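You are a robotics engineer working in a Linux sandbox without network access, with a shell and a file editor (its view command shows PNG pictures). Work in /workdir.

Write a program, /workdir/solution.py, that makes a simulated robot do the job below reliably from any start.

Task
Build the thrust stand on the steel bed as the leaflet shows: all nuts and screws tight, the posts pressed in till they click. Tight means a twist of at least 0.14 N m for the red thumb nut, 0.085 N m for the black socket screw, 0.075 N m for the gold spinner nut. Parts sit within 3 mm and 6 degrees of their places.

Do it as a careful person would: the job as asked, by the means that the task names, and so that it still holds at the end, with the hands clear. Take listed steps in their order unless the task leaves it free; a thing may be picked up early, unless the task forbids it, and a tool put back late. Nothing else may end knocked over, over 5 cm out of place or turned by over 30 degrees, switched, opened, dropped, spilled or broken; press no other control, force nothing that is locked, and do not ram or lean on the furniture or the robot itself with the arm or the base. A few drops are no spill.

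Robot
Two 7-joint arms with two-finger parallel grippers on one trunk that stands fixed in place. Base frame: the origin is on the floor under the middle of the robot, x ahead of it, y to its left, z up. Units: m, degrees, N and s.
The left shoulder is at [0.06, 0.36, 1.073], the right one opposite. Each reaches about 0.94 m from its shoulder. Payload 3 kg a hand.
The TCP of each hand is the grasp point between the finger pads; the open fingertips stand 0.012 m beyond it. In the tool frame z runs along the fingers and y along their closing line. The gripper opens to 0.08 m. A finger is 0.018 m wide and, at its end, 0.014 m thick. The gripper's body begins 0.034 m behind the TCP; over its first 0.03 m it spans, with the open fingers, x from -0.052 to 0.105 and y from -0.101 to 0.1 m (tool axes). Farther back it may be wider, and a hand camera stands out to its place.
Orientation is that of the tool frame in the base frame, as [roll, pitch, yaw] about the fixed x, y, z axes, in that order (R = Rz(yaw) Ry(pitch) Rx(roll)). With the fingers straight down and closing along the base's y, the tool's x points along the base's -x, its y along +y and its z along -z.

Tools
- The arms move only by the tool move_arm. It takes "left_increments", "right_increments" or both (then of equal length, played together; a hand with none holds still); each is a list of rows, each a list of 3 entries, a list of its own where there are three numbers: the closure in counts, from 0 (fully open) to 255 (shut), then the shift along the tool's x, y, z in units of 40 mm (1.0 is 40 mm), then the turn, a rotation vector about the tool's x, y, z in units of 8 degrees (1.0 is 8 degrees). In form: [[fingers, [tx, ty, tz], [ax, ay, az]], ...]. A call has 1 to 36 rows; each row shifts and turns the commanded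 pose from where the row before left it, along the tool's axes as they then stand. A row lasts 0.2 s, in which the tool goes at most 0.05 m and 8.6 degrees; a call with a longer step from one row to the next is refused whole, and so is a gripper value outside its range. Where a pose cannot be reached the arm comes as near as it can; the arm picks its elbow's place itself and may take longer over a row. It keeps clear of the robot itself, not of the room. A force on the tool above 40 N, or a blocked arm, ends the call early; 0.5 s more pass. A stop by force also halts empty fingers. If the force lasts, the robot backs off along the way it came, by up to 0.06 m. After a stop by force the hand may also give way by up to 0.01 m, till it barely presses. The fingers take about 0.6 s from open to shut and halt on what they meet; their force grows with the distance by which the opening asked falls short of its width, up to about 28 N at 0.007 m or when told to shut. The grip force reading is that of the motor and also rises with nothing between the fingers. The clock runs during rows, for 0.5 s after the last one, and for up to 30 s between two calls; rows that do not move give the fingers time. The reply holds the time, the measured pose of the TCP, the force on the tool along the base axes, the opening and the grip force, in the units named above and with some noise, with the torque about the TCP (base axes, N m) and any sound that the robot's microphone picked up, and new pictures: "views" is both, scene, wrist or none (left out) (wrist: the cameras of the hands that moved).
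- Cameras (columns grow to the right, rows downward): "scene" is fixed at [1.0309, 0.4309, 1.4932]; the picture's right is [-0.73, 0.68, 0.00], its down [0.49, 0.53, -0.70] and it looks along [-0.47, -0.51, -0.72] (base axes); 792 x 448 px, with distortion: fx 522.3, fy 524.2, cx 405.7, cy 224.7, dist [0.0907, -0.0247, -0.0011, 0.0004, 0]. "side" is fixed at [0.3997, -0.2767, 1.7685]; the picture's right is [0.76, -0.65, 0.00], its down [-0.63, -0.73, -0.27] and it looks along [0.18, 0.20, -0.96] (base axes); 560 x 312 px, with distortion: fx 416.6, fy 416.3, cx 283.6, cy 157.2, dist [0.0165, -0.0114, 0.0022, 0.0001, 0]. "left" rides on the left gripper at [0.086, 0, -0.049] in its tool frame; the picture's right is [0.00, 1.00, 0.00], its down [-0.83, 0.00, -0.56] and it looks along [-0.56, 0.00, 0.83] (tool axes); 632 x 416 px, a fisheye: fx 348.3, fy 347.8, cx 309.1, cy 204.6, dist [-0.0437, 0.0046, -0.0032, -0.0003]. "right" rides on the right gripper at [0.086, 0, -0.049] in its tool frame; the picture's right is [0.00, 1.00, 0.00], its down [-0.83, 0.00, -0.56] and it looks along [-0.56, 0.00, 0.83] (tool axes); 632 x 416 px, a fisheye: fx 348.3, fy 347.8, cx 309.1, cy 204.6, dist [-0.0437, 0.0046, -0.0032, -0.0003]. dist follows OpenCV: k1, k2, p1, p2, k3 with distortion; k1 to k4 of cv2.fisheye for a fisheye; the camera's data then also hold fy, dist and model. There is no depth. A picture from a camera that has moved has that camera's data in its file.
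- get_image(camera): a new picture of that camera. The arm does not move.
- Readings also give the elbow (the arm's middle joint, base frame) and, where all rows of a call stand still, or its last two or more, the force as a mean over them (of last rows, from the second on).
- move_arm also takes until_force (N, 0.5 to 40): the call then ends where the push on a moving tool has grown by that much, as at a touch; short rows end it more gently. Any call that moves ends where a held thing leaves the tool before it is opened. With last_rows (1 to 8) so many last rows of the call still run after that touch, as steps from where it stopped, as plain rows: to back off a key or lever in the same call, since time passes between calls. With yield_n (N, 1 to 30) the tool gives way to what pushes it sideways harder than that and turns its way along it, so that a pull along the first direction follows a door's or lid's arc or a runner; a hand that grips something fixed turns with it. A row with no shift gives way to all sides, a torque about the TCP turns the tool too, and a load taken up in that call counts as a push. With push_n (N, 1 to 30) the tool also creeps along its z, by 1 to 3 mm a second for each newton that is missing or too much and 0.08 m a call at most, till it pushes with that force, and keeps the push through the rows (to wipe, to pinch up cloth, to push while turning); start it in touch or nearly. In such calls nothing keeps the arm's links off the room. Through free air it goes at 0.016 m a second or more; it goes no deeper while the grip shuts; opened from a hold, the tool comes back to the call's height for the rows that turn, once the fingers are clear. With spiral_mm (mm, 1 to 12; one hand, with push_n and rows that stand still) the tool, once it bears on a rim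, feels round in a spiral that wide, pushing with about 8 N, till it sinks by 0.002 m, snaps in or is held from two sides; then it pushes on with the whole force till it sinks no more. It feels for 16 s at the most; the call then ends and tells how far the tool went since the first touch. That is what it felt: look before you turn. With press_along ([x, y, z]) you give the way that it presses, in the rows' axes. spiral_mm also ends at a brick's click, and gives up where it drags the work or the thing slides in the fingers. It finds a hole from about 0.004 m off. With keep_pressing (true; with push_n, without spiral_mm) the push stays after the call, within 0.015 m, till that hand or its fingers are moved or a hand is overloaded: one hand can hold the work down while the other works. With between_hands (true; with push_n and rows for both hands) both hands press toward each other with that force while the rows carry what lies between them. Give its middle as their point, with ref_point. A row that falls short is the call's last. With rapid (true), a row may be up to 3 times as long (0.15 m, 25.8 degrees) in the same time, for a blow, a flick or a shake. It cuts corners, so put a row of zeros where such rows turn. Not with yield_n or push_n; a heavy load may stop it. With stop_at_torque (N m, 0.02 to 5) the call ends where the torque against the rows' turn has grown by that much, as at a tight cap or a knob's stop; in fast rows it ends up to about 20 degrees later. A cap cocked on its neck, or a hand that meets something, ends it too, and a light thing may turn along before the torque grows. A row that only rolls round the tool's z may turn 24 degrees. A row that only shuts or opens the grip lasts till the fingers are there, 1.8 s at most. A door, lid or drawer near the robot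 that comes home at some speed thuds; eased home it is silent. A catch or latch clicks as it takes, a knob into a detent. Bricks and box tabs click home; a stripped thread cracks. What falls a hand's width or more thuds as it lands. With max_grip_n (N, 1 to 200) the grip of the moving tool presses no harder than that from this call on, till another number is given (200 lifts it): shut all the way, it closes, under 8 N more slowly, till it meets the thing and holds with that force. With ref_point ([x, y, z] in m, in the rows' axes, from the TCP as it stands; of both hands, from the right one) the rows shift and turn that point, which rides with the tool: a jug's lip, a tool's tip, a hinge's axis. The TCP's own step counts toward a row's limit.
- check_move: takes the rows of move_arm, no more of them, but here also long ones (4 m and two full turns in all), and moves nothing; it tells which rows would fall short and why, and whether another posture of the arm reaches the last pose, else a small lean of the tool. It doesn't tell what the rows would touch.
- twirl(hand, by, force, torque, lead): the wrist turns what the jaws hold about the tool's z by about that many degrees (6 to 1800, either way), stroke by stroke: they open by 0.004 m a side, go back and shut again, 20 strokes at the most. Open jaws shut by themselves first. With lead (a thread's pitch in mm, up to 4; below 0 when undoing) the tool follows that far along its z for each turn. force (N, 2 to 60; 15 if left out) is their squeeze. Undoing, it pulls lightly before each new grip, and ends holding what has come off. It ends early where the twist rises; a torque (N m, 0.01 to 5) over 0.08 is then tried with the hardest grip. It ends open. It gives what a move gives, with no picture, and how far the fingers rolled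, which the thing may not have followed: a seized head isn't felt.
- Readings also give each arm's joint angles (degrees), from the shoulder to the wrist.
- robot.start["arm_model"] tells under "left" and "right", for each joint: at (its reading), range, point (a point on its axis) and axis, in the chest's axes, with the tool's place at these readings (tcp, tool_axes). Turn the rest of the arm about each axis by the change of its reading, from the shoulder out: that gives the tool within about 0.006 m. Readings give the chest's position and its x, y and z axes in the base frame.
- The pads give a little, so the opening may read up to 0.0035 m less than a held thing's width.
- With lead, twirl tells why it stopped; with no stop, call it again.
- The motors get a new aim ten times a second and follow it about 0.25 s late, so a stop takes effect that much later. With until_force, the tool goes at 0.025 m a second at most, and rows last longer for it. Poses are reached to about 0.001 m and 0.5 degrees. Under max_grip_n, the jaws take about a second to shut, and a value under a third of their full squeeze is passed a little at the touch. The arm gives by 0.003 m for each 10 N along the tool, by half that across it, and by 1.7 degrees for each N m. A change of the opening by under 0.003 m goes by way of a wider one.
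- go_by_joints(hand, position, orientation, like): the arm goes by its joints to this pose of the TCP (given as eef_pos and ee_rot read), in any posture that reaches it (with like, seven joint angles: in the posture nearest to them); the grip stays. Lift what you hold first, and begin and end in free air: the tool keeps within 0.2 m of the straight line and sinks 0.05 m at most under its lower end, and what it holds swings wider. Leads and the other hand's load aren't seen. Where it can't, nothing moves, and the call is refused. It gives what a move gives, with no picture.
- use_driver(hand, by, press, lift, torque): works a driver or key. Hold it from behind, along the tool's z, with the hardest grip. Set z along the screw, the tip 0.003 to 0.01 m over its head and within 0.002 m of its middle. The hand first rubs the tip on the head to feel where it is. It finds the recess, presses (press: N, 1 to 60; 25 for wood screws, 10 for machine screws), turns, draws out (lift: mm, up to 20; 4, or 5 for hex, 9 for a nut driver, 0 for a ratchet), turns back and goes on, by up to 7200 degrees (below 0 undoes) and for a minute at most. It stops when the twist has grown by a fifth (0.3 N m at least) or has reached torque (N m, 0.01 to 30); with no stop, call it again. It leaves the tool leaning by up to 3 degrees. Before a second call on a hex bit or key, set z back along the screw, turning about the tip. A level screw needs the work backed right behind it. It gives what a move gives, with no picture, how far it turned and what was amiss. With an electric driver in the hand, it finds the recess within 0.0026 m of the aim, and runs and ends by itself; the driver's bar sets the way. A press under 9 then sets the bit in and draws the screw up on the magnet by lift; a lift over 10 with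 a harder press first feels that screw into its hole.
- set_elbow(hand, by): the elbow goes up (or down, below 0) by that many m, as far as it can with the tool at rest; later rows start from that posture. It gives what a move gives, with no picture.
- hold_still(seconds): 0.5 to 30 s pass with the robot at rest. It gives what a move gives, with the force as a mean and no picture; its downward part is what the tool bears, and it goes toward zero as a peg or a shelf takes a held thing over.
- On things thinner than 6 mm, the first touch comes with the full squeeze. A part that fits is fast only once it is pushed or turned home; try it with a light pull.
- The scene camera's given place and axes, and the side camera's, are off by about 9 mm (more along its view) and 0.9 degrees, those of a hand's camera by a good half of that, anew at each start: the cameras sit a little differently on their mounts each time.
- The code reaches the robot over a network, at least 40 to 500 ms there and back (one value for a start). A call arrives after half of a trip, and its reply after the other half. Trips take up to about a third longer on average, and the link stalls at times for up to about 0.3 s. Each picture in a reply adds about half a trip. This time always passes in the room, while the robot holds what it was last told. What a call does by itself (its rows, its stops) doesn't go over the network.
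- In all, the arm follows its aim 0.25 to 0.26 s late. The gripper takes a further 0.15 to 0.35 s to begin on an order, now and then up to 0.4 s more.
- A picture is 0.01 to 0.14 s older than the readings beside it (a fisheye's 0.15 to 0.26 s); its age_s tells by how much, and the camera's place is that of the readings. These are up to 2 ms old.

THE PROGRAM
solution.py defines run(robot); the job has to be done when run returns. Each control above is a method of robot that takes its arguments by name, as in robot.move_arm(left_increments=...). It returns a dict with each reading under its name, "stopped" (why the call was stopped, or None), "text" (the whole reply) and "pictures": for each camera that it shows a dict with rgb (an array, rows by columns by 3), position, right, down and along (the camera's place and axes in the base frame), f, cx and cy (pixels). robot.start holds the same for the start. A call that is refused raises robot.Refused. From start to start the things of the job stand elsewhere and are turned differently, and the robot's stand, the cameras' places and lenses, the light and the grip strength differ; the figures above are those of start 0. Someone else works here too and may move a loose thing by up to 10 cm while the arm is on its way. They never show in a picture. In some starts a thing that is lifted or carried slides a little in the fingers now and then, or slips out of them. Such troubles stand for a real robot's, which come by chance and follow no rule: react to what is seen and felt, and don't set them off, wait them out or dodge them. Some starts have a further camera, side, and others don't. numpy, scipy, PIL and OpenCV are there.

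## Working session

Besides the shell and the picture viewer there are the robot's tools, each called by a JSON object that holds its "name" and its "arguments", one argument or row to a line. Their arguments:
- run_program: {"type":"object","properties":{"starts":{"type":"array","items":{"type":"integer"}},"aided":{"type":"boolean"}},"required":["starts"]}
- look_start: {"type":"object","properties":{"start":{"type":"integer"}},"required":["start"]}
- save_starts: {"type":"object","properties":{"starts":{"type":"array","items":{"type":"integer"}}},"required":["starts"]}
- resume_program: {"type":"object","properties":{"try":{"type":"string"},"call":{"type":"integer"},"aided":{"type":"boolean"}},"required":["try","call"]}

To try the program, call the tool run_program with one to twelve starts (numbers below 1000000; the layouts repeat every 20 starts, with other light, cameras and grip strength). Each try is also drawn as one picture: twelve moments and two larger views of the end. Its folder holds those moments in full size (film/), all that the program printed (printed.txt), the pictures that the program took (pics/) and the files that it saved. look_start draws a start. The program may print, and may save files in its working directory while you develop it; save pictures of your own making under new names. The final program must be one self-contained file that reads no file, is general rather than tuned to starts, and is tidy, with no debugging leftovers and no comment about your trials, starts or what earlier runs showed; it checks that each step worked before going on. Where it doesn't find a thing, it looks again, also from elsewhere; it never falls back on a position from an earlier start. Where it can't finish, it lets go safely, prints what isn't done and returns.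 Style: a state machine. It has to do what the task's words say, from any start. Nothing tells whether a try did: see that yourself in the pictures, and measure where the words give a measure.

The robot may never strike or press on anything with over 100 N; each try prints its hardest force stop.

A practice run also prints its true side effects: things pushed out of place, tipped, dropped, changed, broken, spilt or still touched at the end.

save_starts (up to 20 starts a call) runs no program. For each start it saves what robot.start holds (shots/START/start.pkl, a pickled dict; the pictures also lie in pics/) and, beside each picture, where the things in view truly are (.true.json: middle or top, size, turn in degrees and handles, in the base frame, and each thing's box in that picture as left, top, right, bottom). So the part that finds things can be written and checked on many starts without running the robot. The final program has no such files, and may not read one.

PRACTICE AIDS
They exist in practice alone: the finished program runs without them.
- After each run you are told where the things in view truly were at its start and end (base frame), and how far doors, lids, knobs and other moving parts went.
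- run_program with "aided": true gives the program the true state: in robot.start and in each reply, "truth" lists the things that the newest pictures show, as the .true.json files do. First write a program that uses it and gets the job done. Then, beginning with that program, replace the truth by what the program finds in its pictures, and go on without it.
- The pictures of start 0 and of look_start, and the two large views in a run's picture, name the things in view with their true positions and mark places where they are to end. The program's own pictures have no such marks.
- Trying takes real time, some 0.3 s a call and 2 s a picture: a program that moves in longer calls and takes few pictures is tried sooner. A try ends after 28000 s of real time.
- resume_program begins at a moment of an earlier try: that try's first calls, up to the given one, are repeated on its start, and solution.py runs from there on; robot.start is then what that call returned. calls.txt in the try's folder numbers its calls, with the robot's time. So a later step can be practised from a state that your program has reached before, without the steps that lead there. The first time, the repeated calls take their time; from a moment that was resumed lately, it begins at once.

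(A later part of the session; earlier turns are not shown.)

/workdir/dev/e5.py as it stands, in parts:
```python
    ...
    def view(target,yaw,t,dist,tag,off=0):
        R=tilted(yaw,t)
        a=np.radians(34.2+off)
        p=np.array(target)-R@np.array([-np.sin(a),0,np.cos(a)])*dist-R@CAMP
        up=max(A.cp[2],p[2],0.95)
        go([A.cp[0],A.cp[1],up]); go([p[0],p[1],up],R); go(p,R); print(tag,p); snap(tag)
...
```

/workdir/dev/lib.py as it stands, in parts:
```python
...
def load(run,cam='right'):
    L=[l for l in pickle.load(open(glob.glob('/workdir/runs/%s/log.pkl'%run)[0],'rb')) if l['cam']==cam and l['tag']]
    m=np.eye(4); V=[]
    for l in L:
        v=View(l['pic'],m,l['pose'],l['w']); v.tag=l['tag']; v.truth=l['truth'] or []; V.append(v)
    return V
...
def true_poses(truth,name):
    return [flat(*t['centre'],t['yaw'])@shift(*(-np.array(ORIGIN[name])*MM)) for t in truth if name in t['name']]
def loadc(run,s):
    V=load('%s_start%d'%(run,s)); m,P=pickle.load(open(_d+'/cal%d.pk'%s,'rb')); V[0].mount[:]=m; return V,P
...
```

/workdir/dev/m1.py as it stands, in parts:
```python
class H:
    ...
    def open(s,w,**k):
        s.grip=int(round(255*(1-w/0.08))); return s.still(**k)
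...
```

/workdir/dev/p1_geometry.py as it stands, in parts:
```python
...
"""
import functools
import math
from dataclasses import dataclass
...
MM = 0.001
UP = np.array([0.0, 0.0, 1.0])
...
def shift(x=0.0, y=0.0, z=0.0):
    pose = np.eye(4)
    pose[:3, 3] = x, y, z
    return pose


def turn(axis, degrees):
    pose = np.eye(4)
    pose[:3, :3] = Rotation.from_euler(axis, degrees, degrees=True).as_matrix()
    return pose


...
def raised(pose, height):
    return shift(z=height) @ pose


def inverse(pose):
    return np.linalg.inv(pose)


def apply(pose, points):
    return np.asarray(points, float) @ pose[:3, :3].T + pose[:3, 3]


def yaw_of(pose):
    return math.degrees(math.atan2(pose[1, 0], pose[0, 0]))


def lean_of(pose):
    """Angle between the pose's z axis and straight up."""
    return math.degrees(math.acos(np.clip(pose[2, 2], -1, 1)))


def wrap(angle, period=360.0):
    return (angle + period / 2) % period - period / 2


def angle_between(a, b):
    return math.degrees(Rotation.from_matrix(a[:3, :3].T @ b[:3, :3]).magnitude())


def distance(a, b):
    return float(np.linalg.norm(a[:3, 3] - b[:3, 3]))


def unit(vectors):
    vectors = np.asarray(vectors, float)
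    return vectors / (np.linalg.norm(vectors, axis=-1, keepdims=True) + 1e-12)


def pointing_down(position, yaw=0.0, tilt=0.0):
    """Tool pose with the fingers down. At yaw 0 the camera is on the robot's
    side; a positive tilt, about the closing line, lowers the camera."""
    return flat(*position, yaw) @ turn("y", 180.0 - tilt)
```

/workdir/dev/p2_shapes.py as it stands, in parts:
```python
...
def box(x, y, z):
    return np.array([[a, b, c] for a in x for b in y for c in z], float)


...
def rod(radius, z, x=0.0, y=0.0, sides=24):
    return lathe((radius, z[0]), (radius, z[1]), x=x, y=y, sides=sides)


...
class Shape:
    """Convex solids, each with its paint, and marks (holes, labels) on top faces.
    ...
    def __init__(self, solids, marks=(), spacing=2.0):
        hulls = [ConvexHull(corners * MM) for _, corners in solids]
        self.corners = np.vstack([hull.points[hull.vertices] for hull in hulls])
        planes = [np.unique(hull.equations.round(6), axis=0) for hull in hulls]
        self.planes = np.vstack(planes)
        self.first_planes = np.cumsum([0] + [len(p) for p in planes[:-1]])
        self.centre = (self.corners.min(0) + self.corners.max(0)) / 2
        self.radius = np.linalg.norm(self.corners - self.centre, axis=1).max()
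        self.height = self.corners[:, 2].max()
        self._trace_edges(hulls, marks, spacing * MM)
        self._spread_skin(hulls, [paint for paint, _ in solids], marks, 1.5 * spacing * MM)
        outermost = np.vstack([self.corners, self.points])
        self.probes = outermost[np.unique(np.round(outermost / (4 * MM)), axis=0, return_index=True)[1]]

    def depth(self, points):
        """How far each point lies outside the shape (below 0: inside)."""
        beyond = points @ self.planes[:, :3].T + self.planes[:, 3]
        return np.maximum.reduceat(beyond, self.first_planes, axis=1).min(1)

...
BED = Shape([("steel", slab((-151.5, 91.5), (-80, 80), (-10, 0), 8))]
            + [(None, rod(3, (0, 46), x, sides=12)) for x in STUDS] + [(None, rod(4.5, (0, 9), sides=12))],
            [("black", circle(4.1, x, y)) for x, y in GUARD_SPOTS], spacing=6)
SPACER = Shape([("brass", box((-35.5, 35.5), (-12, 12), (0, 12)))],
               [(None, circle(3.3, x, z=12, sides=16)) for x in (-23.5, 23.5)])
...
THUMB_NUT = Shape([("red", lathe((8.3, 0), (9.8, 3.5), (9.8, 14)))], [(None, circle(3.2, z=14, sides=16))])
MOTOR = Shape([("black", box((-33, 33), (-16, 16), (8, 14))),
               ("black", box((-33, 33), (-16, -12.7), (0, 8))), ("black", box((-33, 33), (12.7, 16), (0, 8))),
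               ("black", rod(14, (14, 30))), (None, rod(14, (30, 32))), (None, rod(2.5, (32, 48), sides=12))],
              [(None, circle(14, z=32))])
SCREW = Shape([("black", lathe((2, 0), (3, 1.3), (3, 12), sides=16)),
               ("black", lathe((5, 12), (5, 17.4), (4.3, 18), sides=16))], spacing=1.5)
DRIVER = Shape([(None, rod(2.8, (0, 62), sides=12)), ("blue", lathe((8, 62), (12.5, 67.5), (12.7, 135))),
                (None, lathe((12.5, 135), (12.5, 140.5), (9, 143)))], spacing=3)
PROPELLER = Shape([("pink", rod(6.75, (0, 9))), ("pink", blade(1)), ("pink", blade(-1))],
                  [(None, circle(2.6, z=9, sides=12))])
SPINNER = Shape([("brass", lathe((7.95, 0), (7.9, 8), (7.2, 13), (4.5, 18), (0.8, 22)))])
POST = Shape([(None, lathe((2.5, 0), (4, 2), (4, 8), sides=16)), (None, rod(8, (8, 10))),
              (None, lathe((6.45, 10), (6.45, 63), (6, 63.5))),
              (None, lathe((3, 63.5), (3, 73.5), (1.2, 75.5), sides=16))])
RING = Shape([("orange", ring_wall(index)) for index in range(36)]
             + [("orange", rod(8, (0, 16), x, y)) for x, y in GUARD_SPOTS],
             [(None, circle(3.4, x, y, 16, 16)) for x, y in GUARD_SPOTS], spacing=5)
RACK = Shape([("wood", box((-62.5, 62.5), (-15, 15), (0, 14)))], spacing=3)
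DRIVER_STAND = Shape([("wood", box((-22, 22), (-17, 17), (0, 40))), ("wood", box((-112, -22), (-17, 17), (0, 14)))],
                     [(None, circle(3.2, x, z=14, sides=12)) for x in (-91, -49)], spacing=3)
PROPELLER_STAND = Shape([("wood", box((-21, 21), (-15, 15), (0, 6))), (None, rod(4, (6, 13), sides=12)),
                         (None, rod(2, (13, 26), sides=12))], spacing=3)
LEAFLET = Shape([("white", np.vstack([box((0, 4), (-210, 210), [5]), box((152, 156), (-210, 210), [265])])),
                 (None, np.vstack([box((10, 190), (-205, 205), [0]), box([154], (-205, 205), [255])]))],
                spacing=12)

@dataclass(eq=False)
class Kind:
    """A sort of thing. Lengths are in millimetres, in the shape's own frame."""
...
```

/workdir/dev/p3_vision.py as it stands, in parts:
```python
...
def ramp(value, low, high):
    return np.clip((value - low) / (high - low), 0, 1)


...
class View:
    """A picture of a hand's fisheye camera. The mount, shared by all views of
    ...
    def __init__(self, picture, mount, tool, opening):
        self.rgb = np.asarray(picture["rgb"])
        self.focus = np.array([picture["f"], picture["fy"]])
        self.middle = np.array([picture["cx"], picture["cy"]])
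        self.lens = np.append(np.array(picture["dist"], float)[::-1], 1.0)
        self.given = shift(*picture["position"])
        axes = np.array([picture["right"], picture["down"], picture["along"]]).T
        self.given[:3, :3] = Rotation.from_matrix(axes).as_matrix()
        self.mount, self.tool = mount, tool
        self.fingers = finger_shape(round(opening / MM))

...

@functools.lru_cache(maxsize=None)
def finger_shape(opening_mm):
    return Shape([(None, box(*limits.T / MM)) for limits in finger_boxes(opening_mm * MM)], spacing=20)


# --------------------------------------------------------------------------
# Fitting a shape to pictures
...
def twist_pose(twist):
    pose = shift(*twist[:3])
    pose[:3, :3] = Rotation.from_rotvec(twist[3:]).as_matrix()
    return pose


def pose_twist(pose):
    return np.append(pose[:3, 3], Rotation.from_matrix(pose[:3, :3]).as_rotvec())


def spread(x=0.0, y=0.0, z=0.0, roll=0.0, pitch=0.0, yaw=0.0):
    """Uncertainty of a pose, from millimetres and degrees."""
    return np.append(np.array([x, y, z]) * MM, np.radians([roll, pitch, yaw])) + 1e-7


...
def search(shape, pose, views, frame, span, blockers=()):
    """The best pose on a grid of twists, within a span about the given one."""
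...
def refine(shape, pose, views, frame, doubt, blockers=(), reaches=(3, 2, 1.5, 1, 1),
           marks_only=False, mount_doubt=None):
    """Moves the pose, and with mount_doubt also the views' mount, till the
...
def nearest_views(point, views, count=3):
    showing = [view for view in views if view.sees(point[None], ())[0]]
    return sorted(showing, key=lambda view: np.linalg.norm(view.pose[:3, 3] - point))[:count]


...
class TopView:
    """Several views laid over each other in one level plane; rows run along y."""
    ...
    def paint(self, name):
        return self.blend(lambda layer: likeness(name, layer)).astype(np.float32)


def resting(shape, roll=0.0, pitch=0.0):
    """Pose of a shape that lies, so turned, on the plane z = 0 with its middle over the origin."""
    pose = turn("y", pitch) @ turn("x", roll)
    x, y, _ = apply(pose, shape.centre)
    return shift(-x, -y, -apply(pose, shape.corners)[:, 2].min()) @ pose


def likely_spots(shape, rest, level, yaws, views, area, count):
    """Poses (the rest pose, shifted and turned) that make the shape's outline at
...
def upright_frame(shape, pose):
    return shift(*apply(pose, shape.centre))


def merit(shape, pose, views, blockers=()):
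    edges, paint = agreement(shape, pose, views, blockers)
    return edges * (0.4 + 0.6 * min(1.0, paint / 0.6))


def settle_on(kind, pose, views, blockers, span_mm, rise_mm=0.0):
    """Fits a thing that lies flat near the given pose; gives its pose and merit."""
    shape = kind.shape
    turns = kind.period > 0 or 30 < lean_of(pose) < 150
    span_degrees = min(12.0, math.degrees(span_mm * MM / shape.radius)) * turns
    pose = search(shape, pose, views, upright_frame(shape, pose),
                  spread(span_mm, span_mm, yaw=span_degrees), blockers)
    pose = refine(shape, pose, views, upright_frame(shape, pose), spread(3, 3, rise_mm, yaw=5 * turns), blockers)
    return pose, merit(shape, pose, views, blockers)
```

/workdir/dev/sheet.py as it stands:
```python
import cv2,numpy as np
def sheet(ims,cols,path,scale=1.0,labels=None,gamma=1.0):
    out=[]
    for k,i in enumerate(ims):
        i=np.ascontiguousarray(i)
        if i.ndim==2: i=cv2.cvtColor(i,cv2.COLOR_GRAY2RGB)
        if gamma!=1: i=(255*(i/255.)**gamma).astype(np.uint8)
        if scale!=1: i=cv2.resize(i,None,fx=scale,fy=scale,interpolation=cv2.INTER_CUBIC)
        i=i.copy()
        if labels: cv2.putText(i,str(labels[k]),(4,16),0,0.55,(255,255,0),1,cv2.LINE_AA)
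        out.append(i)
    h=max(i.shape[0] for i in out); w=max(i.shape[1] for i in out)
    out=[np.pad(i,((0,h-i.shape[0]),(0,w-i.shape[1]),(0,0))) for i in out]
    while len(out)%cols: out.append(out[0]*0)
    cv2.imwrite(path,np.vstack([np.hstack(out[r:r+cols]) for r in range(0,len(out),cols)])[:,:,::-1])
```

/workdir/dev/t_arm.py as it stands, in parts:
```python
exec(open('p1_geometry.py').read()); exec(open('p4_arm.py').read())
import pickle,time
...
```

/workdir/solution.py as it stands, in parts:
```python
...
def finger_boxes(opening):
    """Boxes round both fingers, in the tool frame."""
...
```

```bash
cd /workdir/dev && mkdir -p old && cp p*.py old/ && python3 - <<'E'
import re
def sub(f,a,b,n=1):
    s=open(f).read(); assert a in s,(f,a); open(f,'w').write(s.replace(a,b,n))
sub('p1_geometry.py','import functools\n','import enum\nimport functools\nimport itertools\n')
sub('p1_geometry.py','''def yaw_of(pose):''','''def apply_each(poses, points):
    return points @ poses[:, :3, :3].transpose(0, 2, 1) + poses[:, None, :3, 3]


def yaw_of(pose):''')
sub('p2_shapes.py','''        self.planes = np.vstack(planes)
''','''        self.solids = [(hull.points, faces) for hull, faces in zip(hulls, planes)]
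        self.planes = np.vstack(planes)
''')
sub('p2_shapes.py','''        outermost = np.vstack([self.corners, self.points])
        self.probes = outermost[np.unique(np.round(outermost / (4 * MM)), axis=0, return_index=True)[1]]
''','''        outermost = np.vstack([self.corners, self.points])
        self.probes = outermost[np.unique(np.round(outermost / (4 * MM)), axis=0, return_index=True)[1]]
        self.cloud = np.vstack([self.corners, self.points[self.sharp], self.skin])
''')
s=open('p2_shapes.py').read()
i=s.index('@dataclass(eq=False)\nclass Kind'); 
s=s[:i]+'''HAND = Shape([(None, corners) for corners in (
    box((-22, 22), (-104, 104), (-60, -34)), box((-30, 30), (-104, 104), (-110, -60)),
    box((-30, 30), (-92, 92), (-152, -110)), rod(45, (-160, -100), sides=12), rod(52, (-260, -160), sides=12),
    box((-53, -20), (-18, 18), (-84, -39)), box((20, 80), (-9, 9), (-98, -68)),
    box((74, 114), (-18, 18), (-84, -46)))], spacing=4.5)
CAMERA_ON_TOOL = np.array([0.086, 0.0, -0.049])
CAMERA_SIGHT = unit([-0.56, 0.0, 0.83])
FULL_OPENING = 80 * MM


@functools.lru_cache(maxsize=None)
def finger_shape(opening_mm):
    inner = opening_mm / 2
    sections = ((9, 14, (-6, 12)), (10.5, 21, (-18, -6)), (10.5, 27, (-34, -18)))
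    return Shape([(None, box((-half, half), (side * inner, side * (inner + thick)), z))
                  for half, thick, z in sections for side in (1, -1)], spacing=2.5)


def fingers(opening):
    return finger_shape(round(opening / MM))


@dataclass(eq=False)
class Kind:
    """A sort of thing. Lengths are in millimetres, in the shape's own frame."""
    name: str
    shape: Shape
    level: float                 # height of the outline that shows from above
    period: float = 0.0          # it looks the same after such a turn; 0: round
    grips: tuple = ()            # (point between the pads, yaw of the closing line, width)
    falls: tuple = ()            # (roll, pitch) of the other ways it can lie
    rights_itself: float = 0.0   # lean from which it settles upright when let go


def round_grips(width, *heights):
    return tuple(((0, 0, height), yaw, width) for height in heights for yaw in np.arange(0, 180, 7.5))


WALL_GRIPS = tuple((tuple(apply(turn("z", yaw), (71.4, 0, 11))), yaw, 4.5)
                   for yaw in range(0, 360, 15) if yaw % 120 not in (0, 15, 105))
KINDS = {kind.name: kind for kind in (
    Kind("bed", BED, 0, 360),
    Kind("leaflet", LEAFLET, 5, 360),
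    Kind("rack", RACK, 14, 180),
    Kind("driver stand", DRIVER_STAND, 14, 360),
    Kind("propeller stand", PROPELLER_STAND, 6, 180),
    Kind("spacer", SPACER, 12, 180, (((0, 0, 10), 90, 24), ((0, 0, 10), 0, 71)), ((90, 0),), 30),
    Kind("load cell", CELL, 22, 360, (((-53.5, 0, 11), 90, 24),), ((90, 0), (-90, 0))),
    Kind("thumb nut", THUMB_NUT, 14, 0, round_grips(20, 10), ((0, 90), (0, 180)), 22),
    Kind("motor", MOTOR, 14, 180, (((0, 0, 12), 90, 32), ((0, 0, 12), 0, 66)), ((96, 0),), 20),
    Kind("screw", SCREW, 17, 0, round_grips(10, 17), ((0, 81), (0, 180))),
    Kind("driver", DRIVER, 143, 0, round_grips(25, 113), ((0, 90),)),
    Kind("propeller", PROPELLER, 5, 180, (((0, 0, 8.5), 90, 13.5),), ((180, 0),)),
    Kind("spinner nut", SPINNER, 12, 0, round_grips(16, 9.5), ((0, 92),), 22),
    Kind("post", POST, 63, 0, round_grips(13, 47), ((0, 92),)),
    Kind("guard ring", RING, 16, 120, WALL_GRIPS),
)}


@dataclass(eq=False)
class Thing:
    """A thing on the bench; its pose is None while it is in a hand or lost."""
    kind: Kind
    pose: np.ndarray = None
    last_seen: np.ndarray = None

    @property
    def centre(self):
        return apply(self.pose, self.kind.shape.centre)
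'''
open('p2_shapes.py','w').write(s)
sub('p3_vision.py','self.fingers = finger_shape(round(opening / MM))','self.fingers = fingers(opening)')
sub('p3_vision.py','''@functools.lru_cache(maxsize=None)
def finger_shape(opening_mm):
    return Shape([(None, box(*limits.T / MM)) for limits in finger_boxes(opening_mm * MM)], spacing=20)


''','')
s=open('p3_vision.py').read()
i=s.index('def settle_on')
s=s[:i]+'''def settle_on(kind, pose, views, blockers, span_mm):
    """Fits a thing that lies at a known height near the given pose; gives its merit and pose."""
    shape = kind.shape
    turns = kind.period > 0 or 30 < lean_of(pose) < 150
    span_degrees = min(12.0, math.degrees(span_mm * MM / shape.radius)) * turns
    pose = search(shape, pose, views, upright_frame(shape, pose),
                  spread(span_mm, span_mm, yaw=span_degrees), blockers)
    pose = refine(shape, pose, views, upright_frame(shape, pose), spread(3, 3, yaw=5 * turns), blockers)
    return merit(shape, pose, views, blockers), pose


def fit_within(shape, pose, views, blockers, pivot, span, doubt):
    """Searches and refines a pose, turning the shape about a point of its own."""
    pose = search(shape, pose, views, shift(*apply(pose, pivot)), span, blockers)
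    pose = refine(shape, pose, views, shift(*apply(pose, pivot)), doubt, blockers)
    return merit(shape, pose, views, blockers), pose


def fit_in_fingers(shape, pose, view, contact):
    """Fits a held thing, which may have slid down or swung between the pads."""
    line = view.tool[:3, 1]
    frame = shift(*apply(view.tool, contact))
    frame[:3, :3] = np.stack([unit(np.cross(line, UP)), line, unit(UP - line[2] * line)], 1)
    steady = refine(shape, pose, [view], frame, spread(0.5, 0.3, 0.7, 0.3, 0.7, 0.5))
    fits = [(merit(shape, steady, [view]) + 0.06, steady)]
    for slide in (0, 7, 14, 21):
        slid = frame @ shift(z=-slide * MM) @ inverse(frame) @ pose
        slid = search(shape, slid, [view], frame, spread(2.5, 0, 4, 0, min(12, 0.25 / shape.radius)))
        slid = refine(shape, slid, [view], frame, spread(1, 0.3, 2, 0.3, 3, 0.5))
        fits.append((merit(shape, slid, [view]) - 0.002 * slide, slid))
    return best_of(fits)


def best_of(fits):
    return max(fits, key=lambda fit: fit[0], default=(0.0, None))
'''
open('p3_vision.py','w').write(s)
E
cat > p4_arm.py <<'E'


# --------------------------------------------------------------------------
# The arms
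# --------------------------------------------------------------------------

ROW_SHIFT, ROW_TURN, MOST_ROWS = 40 * MM, 8.0, 36
SHUT = 255
LIGHT_TOUCH = 3.0


class Trouble(Exception):
    """Something did not go as it should."""


class Dropped(Trouble):
    """The held thing has left the fingers."""


class ArmModel:
    """Kinematics of one arm, from the joint axes that the robot reports."""

    def __init__(self, start, side):
        model = start["arm_model"][side]
        chest = np.array(start["chest position"], float)
        self.at = np.radians(model["at"])
        self.limits = np.radians(model["range"])
        self.points = np.array(model["point"], float) + chest
        self.axes = unit(model["axis"])
        self.tool = shift(*(np.array(model["tcp"]) + chest))
        self.tool[:3, :3] = Rotation.from_matrix(np.array(model["tool_axes"]).T).as_matrix()
        self.sense = float(np.sign(self.axes[0, 2]))

    def forward(self, joints):
        """Tool poses, joint points and joint axes for rows of joint angles."""
        pose = np.tile(np.eye(4), (len(joints), 1, 1))
        points, axes = [], []
        for point, axis, angle in zip(self.points, self.axes, (joints - self.at).T):
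            points.append(pose[:, :3, :3] @ point + pose[:, :3, 3])
            axes.append(pose[:, :3, :3] @ axis)
            step = np.tile(np.eye(4), (len(joints), 1, 1))
            step[:, :3, :3] = Rotation.from_rotvec(angle[:, None] * axis).as_matrix()
            step[:, :3, 3] = point - step[:, :3, :3] @ point
            pose = pose @ step
        return pose @ self.tool, np.stack(points, 1), np.stack(axes, 1)

    def solve(self, poses):
        """Joint angles for each pose with the elbow upright, and how many
        degrees they stay inside their limits (below 0: out of reach)."""
        poses = np.asarray(poses)
        ahead = poses[:, :3, 3] - 0.3 * poses[:, :3, 2] - self.points[0]
        bearing = np.arctan2(ahead[:, 1], ahead[:, 0])
        yaw = np.arctan2(-poses[:, 0, 1], poses[:, 1, 1])
        joints = np.tile(np.radians([0.0, 25.0, 0.0, 125.0, 0.0, 40.0, 0.0]), (len(poses), 1))
        joints[:, 0], joints[:, 6] = self.sense * bearing, self.sense * (bearing - yaw)
        free = [0, 1, 3, 4, 5, 6]
        for _ in range(20):
            tool, points, axes = self.forward(joints)
            twist = Rotation.from_matrix(poses[:, :3, :3] @ tool[:, :3, :3].transpose(0, 2, 1)).as_rotvec()
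            miss = np.hstack([poses[:, :3, 3] - tool[:, :3, 3], 0.2 * twist])
            if np.abs(miss).max() < 1e-4:
                break
            slope = np.concatenate([np.cross(axes, tool[:, None, :3, 3] - points), 0.2 * axes], -1)[:, free]
            normal = slope @ slope.transpose(0, 2, 1) + 1e-5 * np.eye(6)
            step = np.linalg.solve(normal, slope @ miss[..., None])[..., 0]
            joints[:, free] += step / np.maximum(1, np.abs(step).max(1, keepdims=True) / 0.4)
        middle = self.limits.mean(1)
        joints = middle + wrap(joints - middle, 2 * math.pi)
        room = np.degrees(np.minimum(joints - self.limits[:, 0], self.limits[:, 1] - joints))
        # A nearly straight elbow or wrist is as bad as a limit.
        room[:, 3] = np.minimum(room[:, 3], np.degrees(joints[:, 3]) - 28)
        room[:, 5] = np.minimum(room[:, 5], np.degrees(joints[:, 5]) - 5)
        return joints, np.where(np.abs(miss).max(1) < 5e-4, room.min(1), -1.0)

    def links(self, joints):
        """Points (rows, points, 3) that enclose the arm's links."""
        _, points, axes = self.forward(joints)
        elbow, wrist = points[:, 3], points[:, 4]
        balls = [(points[:, 2], 0.065), ((points[:, 0] + points[:, 2]) / 2, 0.065),
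                 (elbow + 0.055 * axes[:, 3], 0.062), (elbow - 0.055 * axes[:, 3], 0.062),
                 (0.7 * elbow + 0.3 * wrist, 0.075), (0.35 * elbow + 0.65 * wrist, 0.06),
                 (wrist, 0.055), (wrist + 0.07 * axes[:, 5], 0.06)]
        outward = unit([way for way in itertools.product((-1, 0, 1), (-1, 0, 1), (-1, 0)) if any(way)])
        return np.concatenate([centre[:, None] + radius * outward for centre, radius in balls], 1)


class Hand:
    """One arm with its gripper and camera.

    pose is the measured pose of the tool and aim the commanded one. While the
    hand holds a thing, its load, hold is that thing's pose in the tool frame."""

    def __init__(self, robot, side):
        self.robot, self.side = robot, side
        self.arm = ArmModel(robot.start, side)
        self.mount = np.eye(4)
        self.closure = 0
        self.load = self.hold = self.grasp = None
        self.sounds = ""
        self._read(robot.start)
        self.aim = self.pose

    def _read(self, reply):
        self.pose = shift(*reply[f"{self.side}_eef_pos"])
        self.pose[:3, :3] = Rotation.from_euler("xyz", reply[f"{self.side}_ee_rot"], degrees=True).as_matrix()
        self.joints = np.radians(reply[f"{self.side}_joint angles"])
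        self.opening = reply[f"{self.side}_gripper_width"]
        self.stop = reply["stopped"] or ""
        self.sounds += "".join(line for line in reply["text"].splitlines() if line.startswith("heard"))

    def _call(self, control, keeps_aim=True, **arguments):
        try:
            reply = control(**arguments)
        except self.robot.Refused as refusal:
            self.aim = self.pose
            raise Trouble(f"a move was refused: {refusal}") from refusal
        self._read(reply)
        if self.stop or not keeps_aim:
            self.aim = self.pose
        if self.load and ("left the tool" in self.stop or self.opening < 2 * MM):
            raise Dropped(f"the {self.load.kind.name} has slipped out of the fingers")
        return reply

    def _play(self, rows, **options):
        return self._call(self.robot.move_arm, **{f"{self.side}_increments": rows}, **options)

    def _rows_to(self, goal, stride):
        twist = pose_twist(inverse(self.aim) @ goal)
        count = max(1, math.ceil(np.linalg.norm(twist[:3]) / stride),
                    math.ceil(math.degrees(np.linalg.norm(twist[3:])) / ROW_TURN))
        step, spin = twist[:3] / count, twist[3:] / count
        self.aim = goal
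        return [[self.closure, (Rotation.from_rotvec(-index * spin).apply(step) / ROW_SHIFT).tolist(),
                 (np.degrees(spin) / ROW_TURN).tolist()] for index in range(count)]

    def _still_rows(self, count=1):
        return [[self.closure, [0, 0, 0], [0, 0, 0]]] * count

    def follow(self, poses, stride=ROW_SHIFT):
        """Goes through free air, in straight lines from pose to pose."""
        rows = [row for pose in poses for row in self._rows_to(pose, stride)]
        for first in range(0, len(rows), MOST_ROWS):
            self._play(rows[first:first + MOST_ROWS])
            if self.stop:
                raise Trouble(f"the {self.side} arm was stopped on its way: {self.stop}")

    def rise(self, height):
        self.follow([raised(self.aim, height)], 20 * MM)

    def lower(self, depth, force=LIGHT_TOUCH, stride=4 * MM):
        """Goes straight down till it touches something; tells whether it did."""
        start = self.aim
        self._play(self._rows_to(raised(start, -depth), max(stride, depth / 30)), until_force=force)
        if "row's line" in self.stop:
            self.aim = raised(start, self.pose[2, 3] - start[2, 3])
        return bool(self.stop)

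    def feel_down(self, force, spiral_mm):
        """Feels round for a hole under the load and pushes it in."""
        down = self.pose[:3, :3].T @ -UP
        self._play(self._still_rows(4), keeps_aim=False, push_n=force, spiral_mm=spiral_mm,
                   press_along=down.tolist())

    def home_in(self, goal, point=(0, 0, 0)):
        """Takes out what the arm misses a pose by, at a point of the tool frame."""
        for _ in range(4):
            about = shift(*apply(self.pose, point))
            miss = pose_twist(inverse(about) @ goal @ inverse(self.pose) @ about)
            if np.hypot(*miss[:2]) < 0.3 * MM and abs(miss[2]) < MM and np.degrees(np.abs(miss[3:]).max()) < 0.45:
                break
            self.follow([about @ twist_pose(0.75 * miss) @ inverse(about) @ self.aim])

    def take_posture(self, pose):
        """Goes to a pose by the joints, which brings the elbow upright."""
        joints, _ = self.arm.solve([pose])
        angles = Rotation.from_matrix(pose[:3, :3]).as_euler("xyz", degrees=True)
        self._call(self.robot.go_by_joints, hand=self.side, position=pose[:3, 3].tolist(),
                   orientation=angles.tolist(), like=np.degrees(joints[0]).tolist())
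        self.aim = self.pose if self.stop else pose

    def ask_opening(self, width):
        self.closure = int(np.clip(round(SHUT * (1 - width / FULL_OPENING)), 0, SHUT))

    def set_opening(self, width):
        self.ask_opening(width)
        self._play(self._still_rows())

    def let_go(self, width):
        self.load = None
        self.set_opening(width)

    def look(self):
        reply = self._play(self._still_rows(), views="wrist")
        return View(reply["pictures"][self.side], self.mount, self.pose, self.opening)

    def twirl(self, degrees, lead, torque):
        self._call(self.robot.twirl, keeps_aim=False, hand=self.side, by=degrees, force=30,
                   lead=math.copysign(lead, degrees), torque=torque)
        self.ask_opening(self.opening)

    def work_driver(self, degrees, torque):
        self._call(self.robot.use_driver, keeps_aim=False, hand=self.side, by=degrees,
                   press=10, lift=5, torque=torque)
E
cat > p5_bench.py <<'E'


# --------------------------------------------------------------------------
# The bench: what is known to stand where
# --------------------------------------------------------------------------

USUAL_BENCH_HEIGHT = 0.74
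TALLEST_THING = 0.28
MAT_TO_WALL = 43 * MM
SURE_MERIT, LEAST_MERIT = 0.42, 0.25


class Relief:
    """How high things stand over each spot of the bench, with a tight, a fair
    and a wide margin round them."""
    CELL = 1.5 * MM
    CORNER = np.array([0.05, -0.95])
    SIZE = np.array([800, 1100])
    TIGHT, FAIR, WIDE = range(3)

    def __init__(self, things, floor):
        heights = np.full(self.SIZE, floor, np.float32)
        for thing in things:
            for corners, planes in thing.kind.shape.solids:
                self._add_solid(heights, apply(thing.pose, corners), planes @ inverse(thing.pose))
        self.layers = []
        for size, repeats in ((3, 1), (5, 1), (5, 3)):
            disc = cv2.getStructuringElement(cv2.MORPH_ELLIPSE, (size, size))
            heights = cv2.dilate(heights, disc, iterations=repeats)
            self.layers.append(heights)

    def cells(self, points):
        return np.clip(np.rint((points[..., :2] - self.CORNER) / self.CELL).astype(int), 0, self.SIZE - 1)

    def _add_solid(self, heights, corners, planes):
        cells = self.cells(corners)
        window = tuple(slice(low, high + 1) for low, high in zip(cells.min(0), cells.max(0)))
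        spots = np.moveaxis(np.mgrid[window], 0, -1) * self.CELL + self.CORNER
        rise = np.where(np.abs(planes[:, 2]) < 1e-9, 1e-9, planes[:, 2])
        limits = -(spots @ planes[:, :2].T + planes[:, 3]) / rise
        top, bottom = limits[..., rise > 0].min(-1), limits[..., rise < 0].max(-1)
        heights[window] = np.where(top > bottom, np.maximum(heights[window], top), heights[window])

    def headroom(self, points, margin):
        """How far each row of points stays above the relief."""
        cells = self.cells(points)
        return (points[..., 2] - self.layers[margin][cells[..., 0], cells[..., 1]]).min(-1)


class Bench:
    """The things on the bench, its mat, and the wall on its right."""

    def __init__(self):
        self.height = USUAL_BENCH_HEIGHT
        self.unseen_height = TALLEST_THING
        self.mat = None
        self.things = []
        self._relief = (None, None)

    def add(self, name, pose=None):
        self.things.append(Thing(KINDS[name], pose))
        return self.things[-1]

    def named(self, name):
        return [thing for thing in self.things if thing.kind.name == name]

    def known(self, skip=None):
        return [thing for thing in self.things if thing.pose is not None and thing is not skip]

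    def blockers(self, skip=None):
        return [(thing.kind.shape, thing.pose) for thing in self.known(skip)]

    def relief(self, skip=None):
        floor = self.height + self.unseen_height
        state = floor, [thing.pose.tobytes() for thing in self.known(skip)]
        if state != self._relief[0]:
            self._relief = state, Relief(self.known(skip), floor)
        return self._relief[1]

    def wall_gap(self, points):
        """How far each row of points stays from the wall."""
        wall = -1.0 if self.mat is None else self.mat[1][0] - MAT_TO_WALL
        return points[..., 1].min(-1) - wall

    def overlap(self, shape, pose, skip=None):
        """How deep a shape at a pose would stand in the known things."""
        depths = [0.0]
        for thing in self.known(skip):
            other = thing.kind.shape
            if np.linalg.norm(thing.centre - apply(pose, shape.centre)) < shape.radius + other.radius:
                between = inverse(thing.pose) @ pose
                depths.append(other.depth(apply(between, shape.probes)).min())
                depths.append(shape.depth(apply(inverse(between), other.probes)).min())
                depths.append(other.depth(apply(between, shape.solids[0][0].mean(0)[None]))[0])
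        return -min(depths)

    def find_mat(self, views, area):
        top = TopView(views, area, self.height, 2 * MM)
        green = cv2.morphologyEx(np.uint8(top.paint("green") > 0.5), cv2.MORPH_OPEN, np.ones((7, 7)))
        xs, ys = top.xs[green.sum(0) > 40], top.ys[green.sum(1) > 40]
        if len(xs) < 50 or len(ys) < 50:
            raise Trouble("the mat is not in sight")
        self.mat = (xs[0], xs[-1]), (ys[0], ys[-1])

    def detect(self, kind, views, area, support=0.0, fall=(0, 0), count=5):
        """Where a thing that is not known yet may lie, on a support of the given
        height: (merit, pose) pairs, best first."""
        shape = kind.shape
        rest = raised(resting(shape, *fall), self.height + support)
        if fall == (0, 0):
            level, period = rest[2, 3] + kind.level * MM, kind.period
        else:
            level, period = np.percentile(apply(rest, shape.points)[:, 2], 70), 360 * (fall != (0, 180))
        stride = np.clip(math.degrees(5 * MM / shape.radius), 5, 20)
        yaws = np.linspace(0, period, max(1, round(period / stride)), endpoint=False)
        if kind.name == "leaflet":
            yaws, period = np.arange(-30, 31, 2.5), 0
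        found = []
        for spot in likely_spots(shape, rest, level, yaws, views, area, count):
            frame = upright_frame(shape, spot)
            seeing = nearest_views(frame[:3, 3], views) or views
            for pose in [spot, frame @ turn("z", 180) @ inverse(frame) @ spot][:1 + (period == 360)]:
                if self.overlap(shape, pose) < 4 * MM:
                    fit = settle_on(kind, pose, seeing, self.blockers(), max(4, shape.radius / MM / 12))
                    if self.overlap(shape, fit[1]) < 2 * MM:
                        found.append(fit)
        return sorted(found, key=lambda fit: -fit[0])


def area_round(point, half_x, half_y=None):
    half_y = half_y or half_x
    return (point[0] - half_x, point[0] + half_x), (point[1] - half_y, point[1] + half_y)
E
cat > p6_plan.py <<'E'


# --------------------------------------------------------------------------
# Planning: poses that are in reach and clear of everything, and ways to them
# --------------------------------------------------------------------------

PAD_MIDDLE = (0, 4)
PAD_SPOTS = (PAD_MIDDLE, (2.5, 4), (-2.5, 4), (0, 7), (5.5, 5), (-5.5, 5), (0, 9.5),
             (4, 8), (-4, 8), (6.5, 9.5), (-6.5, 9.5))
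TILTS = range(-45, 46, 5)
LIFT_TO_SPARE = 0.09


@dataclass
class Grasp:
    hold: np.ndarray      # pose of the thing in the tool frame
    contact: np.ndarray   # where the pads touch it, in the tool frame
    width: float
    opening: float        # of the fingers before and after


def strains(bench, hand, tools, opening, skip=None):
    """A cost for each tool pose: 0 with room to spare, infinite if it can't be taken."""
    _, firsts, copies = np.unique(tools.reshape(-1, 16).round(4) + 0.0, axis=0,
                                  return_index=True, return_inverse=True)
    tools, relief = tools[firsts], bench.relief(skip)
    costs = np.zeros(len(tools))

    def charge(chosen, room, least, ample):
        costs[chosen] += np.where(room < least, np.inf, ramp(room, ample, least))
        return np.flatnonzero(np.isfinite(costs))

    alive = np.arange(len(tools))
    for shape, margin, least in ((fingers(opening), Relief.TIGHT, 0.9 * MM), (HAND, Relief.FAIR, 4 * MM)):
        alive = charge(alive, bench.wall_gap(apply_each(tools[alive], shape.corners)), 4 * MM, 20 * MM)
        points = apply_each(tools[alive], shape.cloud)
        costs[alive] += 1.5 * (relief.headroom(points, margin + 1) < least)
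        alive = charge(alive, relief.headroom(points, margin), least, 2 * least)
    for lift in (0, LIFT_TO_SPARE):
        if len(alive):
            joints, room = hand.arm.solve(raised(tools[alive], lift))
            links = hand.arm.links(joints)
            charge(alive, np.minimum(bench.wall_gap(links), relief.headroom(links, Relief.WIDE)), 4 * MM, 30 * MM)
            alive = charge(alive, room, 3, 18)
    return costs[copies.ravel()]


def turning_cost(hand, tools):
    """A small cost for turning the hand away from where it is."""
    cosines = np.einsum("ij,nij->n", hand.aim[:3, :3], tools[:, :3, :3]) / 2 - 0.5
    return 0.1 * np.arccos(np.clip(cosines, -1, 1))


def easiest(bench, hand, tools, opening, extra=0.0, skip=None):
    """The index of the best of some tool poses, or None."""
    tools = np.asarray(tools)
    costs = strains(bench, hand, tools, opening, skip) + turning_cost(hand, tools) + extra
    return int(costs.argmin()) if np.isfinite(costs.min()) else None


def grip_frames(thing):
    """For each grip width, the tool frames that close on the thing with a level closing line."""
    down = -thing.pose[:3, 2] if lean_of(thing.pose) < 20 else -UP
    lines = [thing.pose[:3, :3] @ turn("z", yaw)[:3, 0] for _, yaw, _ in thing.kind.grips]
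    most_slope = min(0.35, min(abs(line @ down) for line in lines) + 0.05)
    frames = {}
    for (point, _, width), line in zip(thing.kind.grips, lines):
        for side in (line, -line) if abs(line @ down) < most_slope else ():
            frame = shift(*apply(thing.pose, np.array(point) * MM))
            across = unit(np.cross(side, down))
            frame[:3, :3] = np.stack([across, side, np.cross(across, side)], 1)
            frames.setdefault(width * MM, []).append(frame)
    return frames


def plan_grasp(bench, hand, thing, goals, goal_costs, tilts=TILTS):
    """The best grasp that can be had both where the thing is and at one of the goals."""
    groups = []
    for rank, (width, frames) in enumerate(grip_frames(thing).items()):
        for tilt, (x, z), spare in itertools.product(tilts, PAD_SPOTS, (16, 8)):
            cost = 3 * rank + abs(tilt) / 8 + math.dist((x, z), PAD_MIDDLE) / 4 + 2 * (spare < 16)
            groups.append((cost, width, frames, tilt, np.array([x, 0, z]) * MM, spare * MM))
    best_cost, best = np.inf, None
    for cost, width, frames, tilt, contact, spare in sorted(groups, key=lambda group: group[0]):
        if cost > best_cost - 0.5:
            break
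        opening = min(FULL_OPENING, width + spare)
        tools = np.array(frames) @ turn("y", -tilt) @ shift(*-contact)
        costs = cost + strains(bench, hand, tools, opening, thing) + turning_cost(hand, tools)
        holds = inverse(tools) @ thing.pose
        alive = [index for index in np.flatnonzero(costs < best_cost)
                 if HAND.depth(apply(holds[index], thing.kind.shape.probes)).min() > 1.5 * MM]
        if alive:
            placing = (goals[None] @ inverse(holds[alive])[:, None]).reshape(-1, 4, 4)
            placing = strains(bench, hand, placing, opening, thing).reshape(len(alive), -1)
            costs = costs[alive] + (placing + goal_costs).min(1)
            if costs.min() < best_cost:
                best_cost, best = costs.min(), Grasp(holds[alive[costs.argmin()]], contact, width, opening)
    return best


def plan_view(bench, hand, target, reach, yaw, tilt):
    """A tool pose from which the camera looks at a point, about as asked, or None."""
    options = list(itertools.product((1, 1.25, 1.6), range(-180, 180, 15), range(-30, 31, 10)))
    costs = np.array([8 * (farther - 1) + abs(aside) / 25 + abs(more) / 12 for farther, aside, more in options])
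    tools = np.array([pointing_down(target, yaw + aside, tilt + more)
                      @ shift(*(-farther * reach * CAMERA_SIGHT - CAMERA_ON_TOOL))
                      for farther, aside, more in options])
    for chosen in (costs < 2, costs < 5, costs < np.inf):
        index = easiest(bench, hand, tools[chosen], FULL_OPENING, costs[chosen])
        if index is not None:
            return tools[chosen][index]
    return None


def plan_way(bench, hand, goal):
    """Poses that lead up, across over everything in the way, and down to a goal."""
    ends, _ = hand.arm.solve([hand.aim, goal])
    count = math.ceil(max(np.degrees(np.abs(ends[1] - ends[0]).max()) / 7, distance(hand.aim, goal) / 0.03))
    tools, _, _ = hand.arm.forward(np.linspace(*ends, max(count, 1) + 1))
    tools[0], tools[-1] = hand.aim, goal
    asked = FULL_OPENING * (1 - hand.closure / SHUT)
    cloud = [HAND.cloud[::3], fingers(hand.opening).probes]
    cloud.append(apply(hand.hold, hand.load.kind.shape.probes) if hand.load else fingers(asked).probes)
    cloud = np.vstack(cloud)
    tools[:, 1, 3] += np.maximum(0, 15 * MM - bench.wall_gap(apply_each(tools, cloud)))
    points = apply_each(tools, cloud)
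    room = np.minimum(bench.relief().headroom(points, Relief.WIDE) - (0.03 if hand.load else 0.02),
                      points[..., 2].min(1) - bench.height - 0.06)
    heights = np.pad(tools[:, 2, 3] - room, 1, "edge")
    heights = np.max([heights[:-2], heights[1:-1], heights[2:], np.linspace(*tools[[0, -1], 2, 3], len(tools))], 0)
    tools[:, 2, 3] = np.minimum(np.maximum.accumulate(heights), np.maximum.accumulate(heights[::-1])[::-1])
    up, down = (raised(end, height - end[2, 3]) for end, height in ((hand.aim, tools[0, 2, 3]), (goal, tools[-1, 2, 3])))
    return [up, *tools, down], goal


def travel(bench, hand, goal):
    if distance(hand.aim, goal) < 8 * MM and angle_between(hand.aim, goal) < 4:
        hand.follow([goal])
        return
    way, _ = plan_way(bench, hand, goal)
    stride = 0.035 if hand.load else 0.045
    hand.follow(way, stride)
    if abs(math.degrees(hand.joints[2])) > 15 or distance(hand.pose, way[-1]) > 6 * MM:
        hand.take_posture(way[-1])
    hand.follow([goal], stride)
E
cat > t8.py <<'E'
from lib import *
NM={'bed':'bed','guard ring':'guard ring','load cell':'cell','motor':'motor','spacer':'block','propeller':'propeller','thumb nut':'thumb','spinner nut':'spinner','screw':'screw'}
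for s in (1,2,5):
    V,B=loadc('010',s); V=V[:6]; tr=[t for v in V for t in v.truth]
    W=Bench(); W.height=B[2,3]-0.01; c=apply(B,BED.centre); area=area_round(c,.36,.52)
    t0=time.time(); W.find_mat(V,area); print(s,'mat',(np.array(W.mat)-c[:2,None])*1e3,round(time.time()-t0,1))
    for n,k in (('bed',1),('leaflet',1),('driver stand',1),('rack',1),('guard ring',1),('load cell',1),('motor',1),('spacer',1),('propeller',1),('propeller stand',1),('thumb nut',2),('spinner nut',1),('screw',2)):
        t0=time.time(); F=W.detect(KINDS[n],V[:1] if n=='bed' else V,W.mat if n in('rack','driver stand') else area_round(W.named('propeller')[0].centre,0.04) if n=='propeller stand' else area,0.013 if n=='propeller' else 0,count=8)
        e=[]
        for sc,P in F[:k]:
            W.add(n,P)
            e.append(round(min([distance(P,T) for T in true_poses(tr,NM[n])]+[9])*1e3,1) if n in NM else ((P[:2,3]-c[:2])*1e3).round().tolist()+[round(yaw_of(P))])
        print('  ',n,e,np.array([f[0] for f in F[:k+2]]),round(time.time()-t0,1))
E
time python3 t8.py
```

```text
1 mat [[-236.  358.]
 [-358.  358.]] 0.3
   bed [0.9] [0.81 0.45 0.26] 1.5
   leaflet [[162.0, -10.0, 0]] [0.91 0.45 0.24] 0.8
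   driver stand [[-80.0, -281.0, -90]] [0.62 0.38 0.38] 2.5
   rack [[-98.0, 235.0, 90]] [0.75 0.3  0.18] 1.6
   guard ring [0.9] [0.82 0.11 0.05] 1.1
   load cell [1.3] [0.7  0.57 0.4 ] 2.0
   motor [0.7] [0.63 0.14 0.08] 2.4
   spacer [0.8] [0.81 0.49 0.49] 2.7
   propeller [0.6] [0.67 0.16 0.16] 2.5
   propeller stand [[40.0, -219.0, 83]] [0.33 0.16 0.12] 1.0
   thumb nut [0.8, 0.9] [0.85 0.84] 1.2
   spinner nut [0.7] [0.61] 1.0
   screw [0.8, 1.2] [0.79 0.74] 0.9
2 mat [[-236.  358.]
 [-360.  358.]] 0.2
   bed [1.2] [0.76 0.42 0.24] 1.3
   leaflet [[188.0, -12.0, -6]] [0.88 0.22 0.21] 0.7
   driver stand [[-79.0, -282.0, -90]] [0.67 0.36 0.36] 2.2
   rack [[-98.0, 235.0, 90]] [0.72 0.14 0.14] 1.6
   guard ring [1.3] [0.78 0.05] 0.8
   load cell [0.8] [0.61 0.5  0.17] 1.7
   motor [1.2] [0.49] 1.9
   spacer [1.4] [0.66 0.36 0.35] 2.1
   propeller [1.7] [0.66 0.16 0.15] 2.7
   propeller stand [[24.0, -234.0, 100]] [0.12 0.06 0.05] 1.0
   thumb nut [1.1, 1.4] [0.8  0.75 0.14] 1.1
   spinner nut [1.0] [0.43] 1.3
   screw [1.5, 1.3] [0.73 0.58] 1.0
5 mat [[-236.  358.]
 [-360.  358.]] 0.2
   bed [0.4] [0.83 0.47 0.25] 1.5
   leaflet [[204.0, -90.0, 10]] [0.78 0.48 0.12] 1.0
   driver stand [[-80.0, -282.0, -90]] [0.47 0.29 0.24] 2.2
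   rack [[-97.0, 236.0, 90]] [0.52 0.15 0.1 ] 1.5
   guard ring [0.8] [0.81 0.12 0.09] 1.4
   load cell [0.5] [0.68 0.56 0.15] 1.6
   motor [0.5] [0.64 0.08] 1.9
   spacer [0.4] [0.87 0.5  0.43] 2.5
   propeller [1.6] [0.67 0.16 0.15] 2.9
   propeller stand [[24.0, -233.0, 100]] [0.14 0.06 0.06] 0.9
   thumb nut [0.7, 0.7] [0.81 0.76 0.14] 1.2
   spinner nut [0.5] [0.62 0.38 0.32] 1.6
   screw [0.7, 0.8] [0.77 0.72] 1.1
real	1m3.685s
user	0m58.366s
sys	0m1.634s
```

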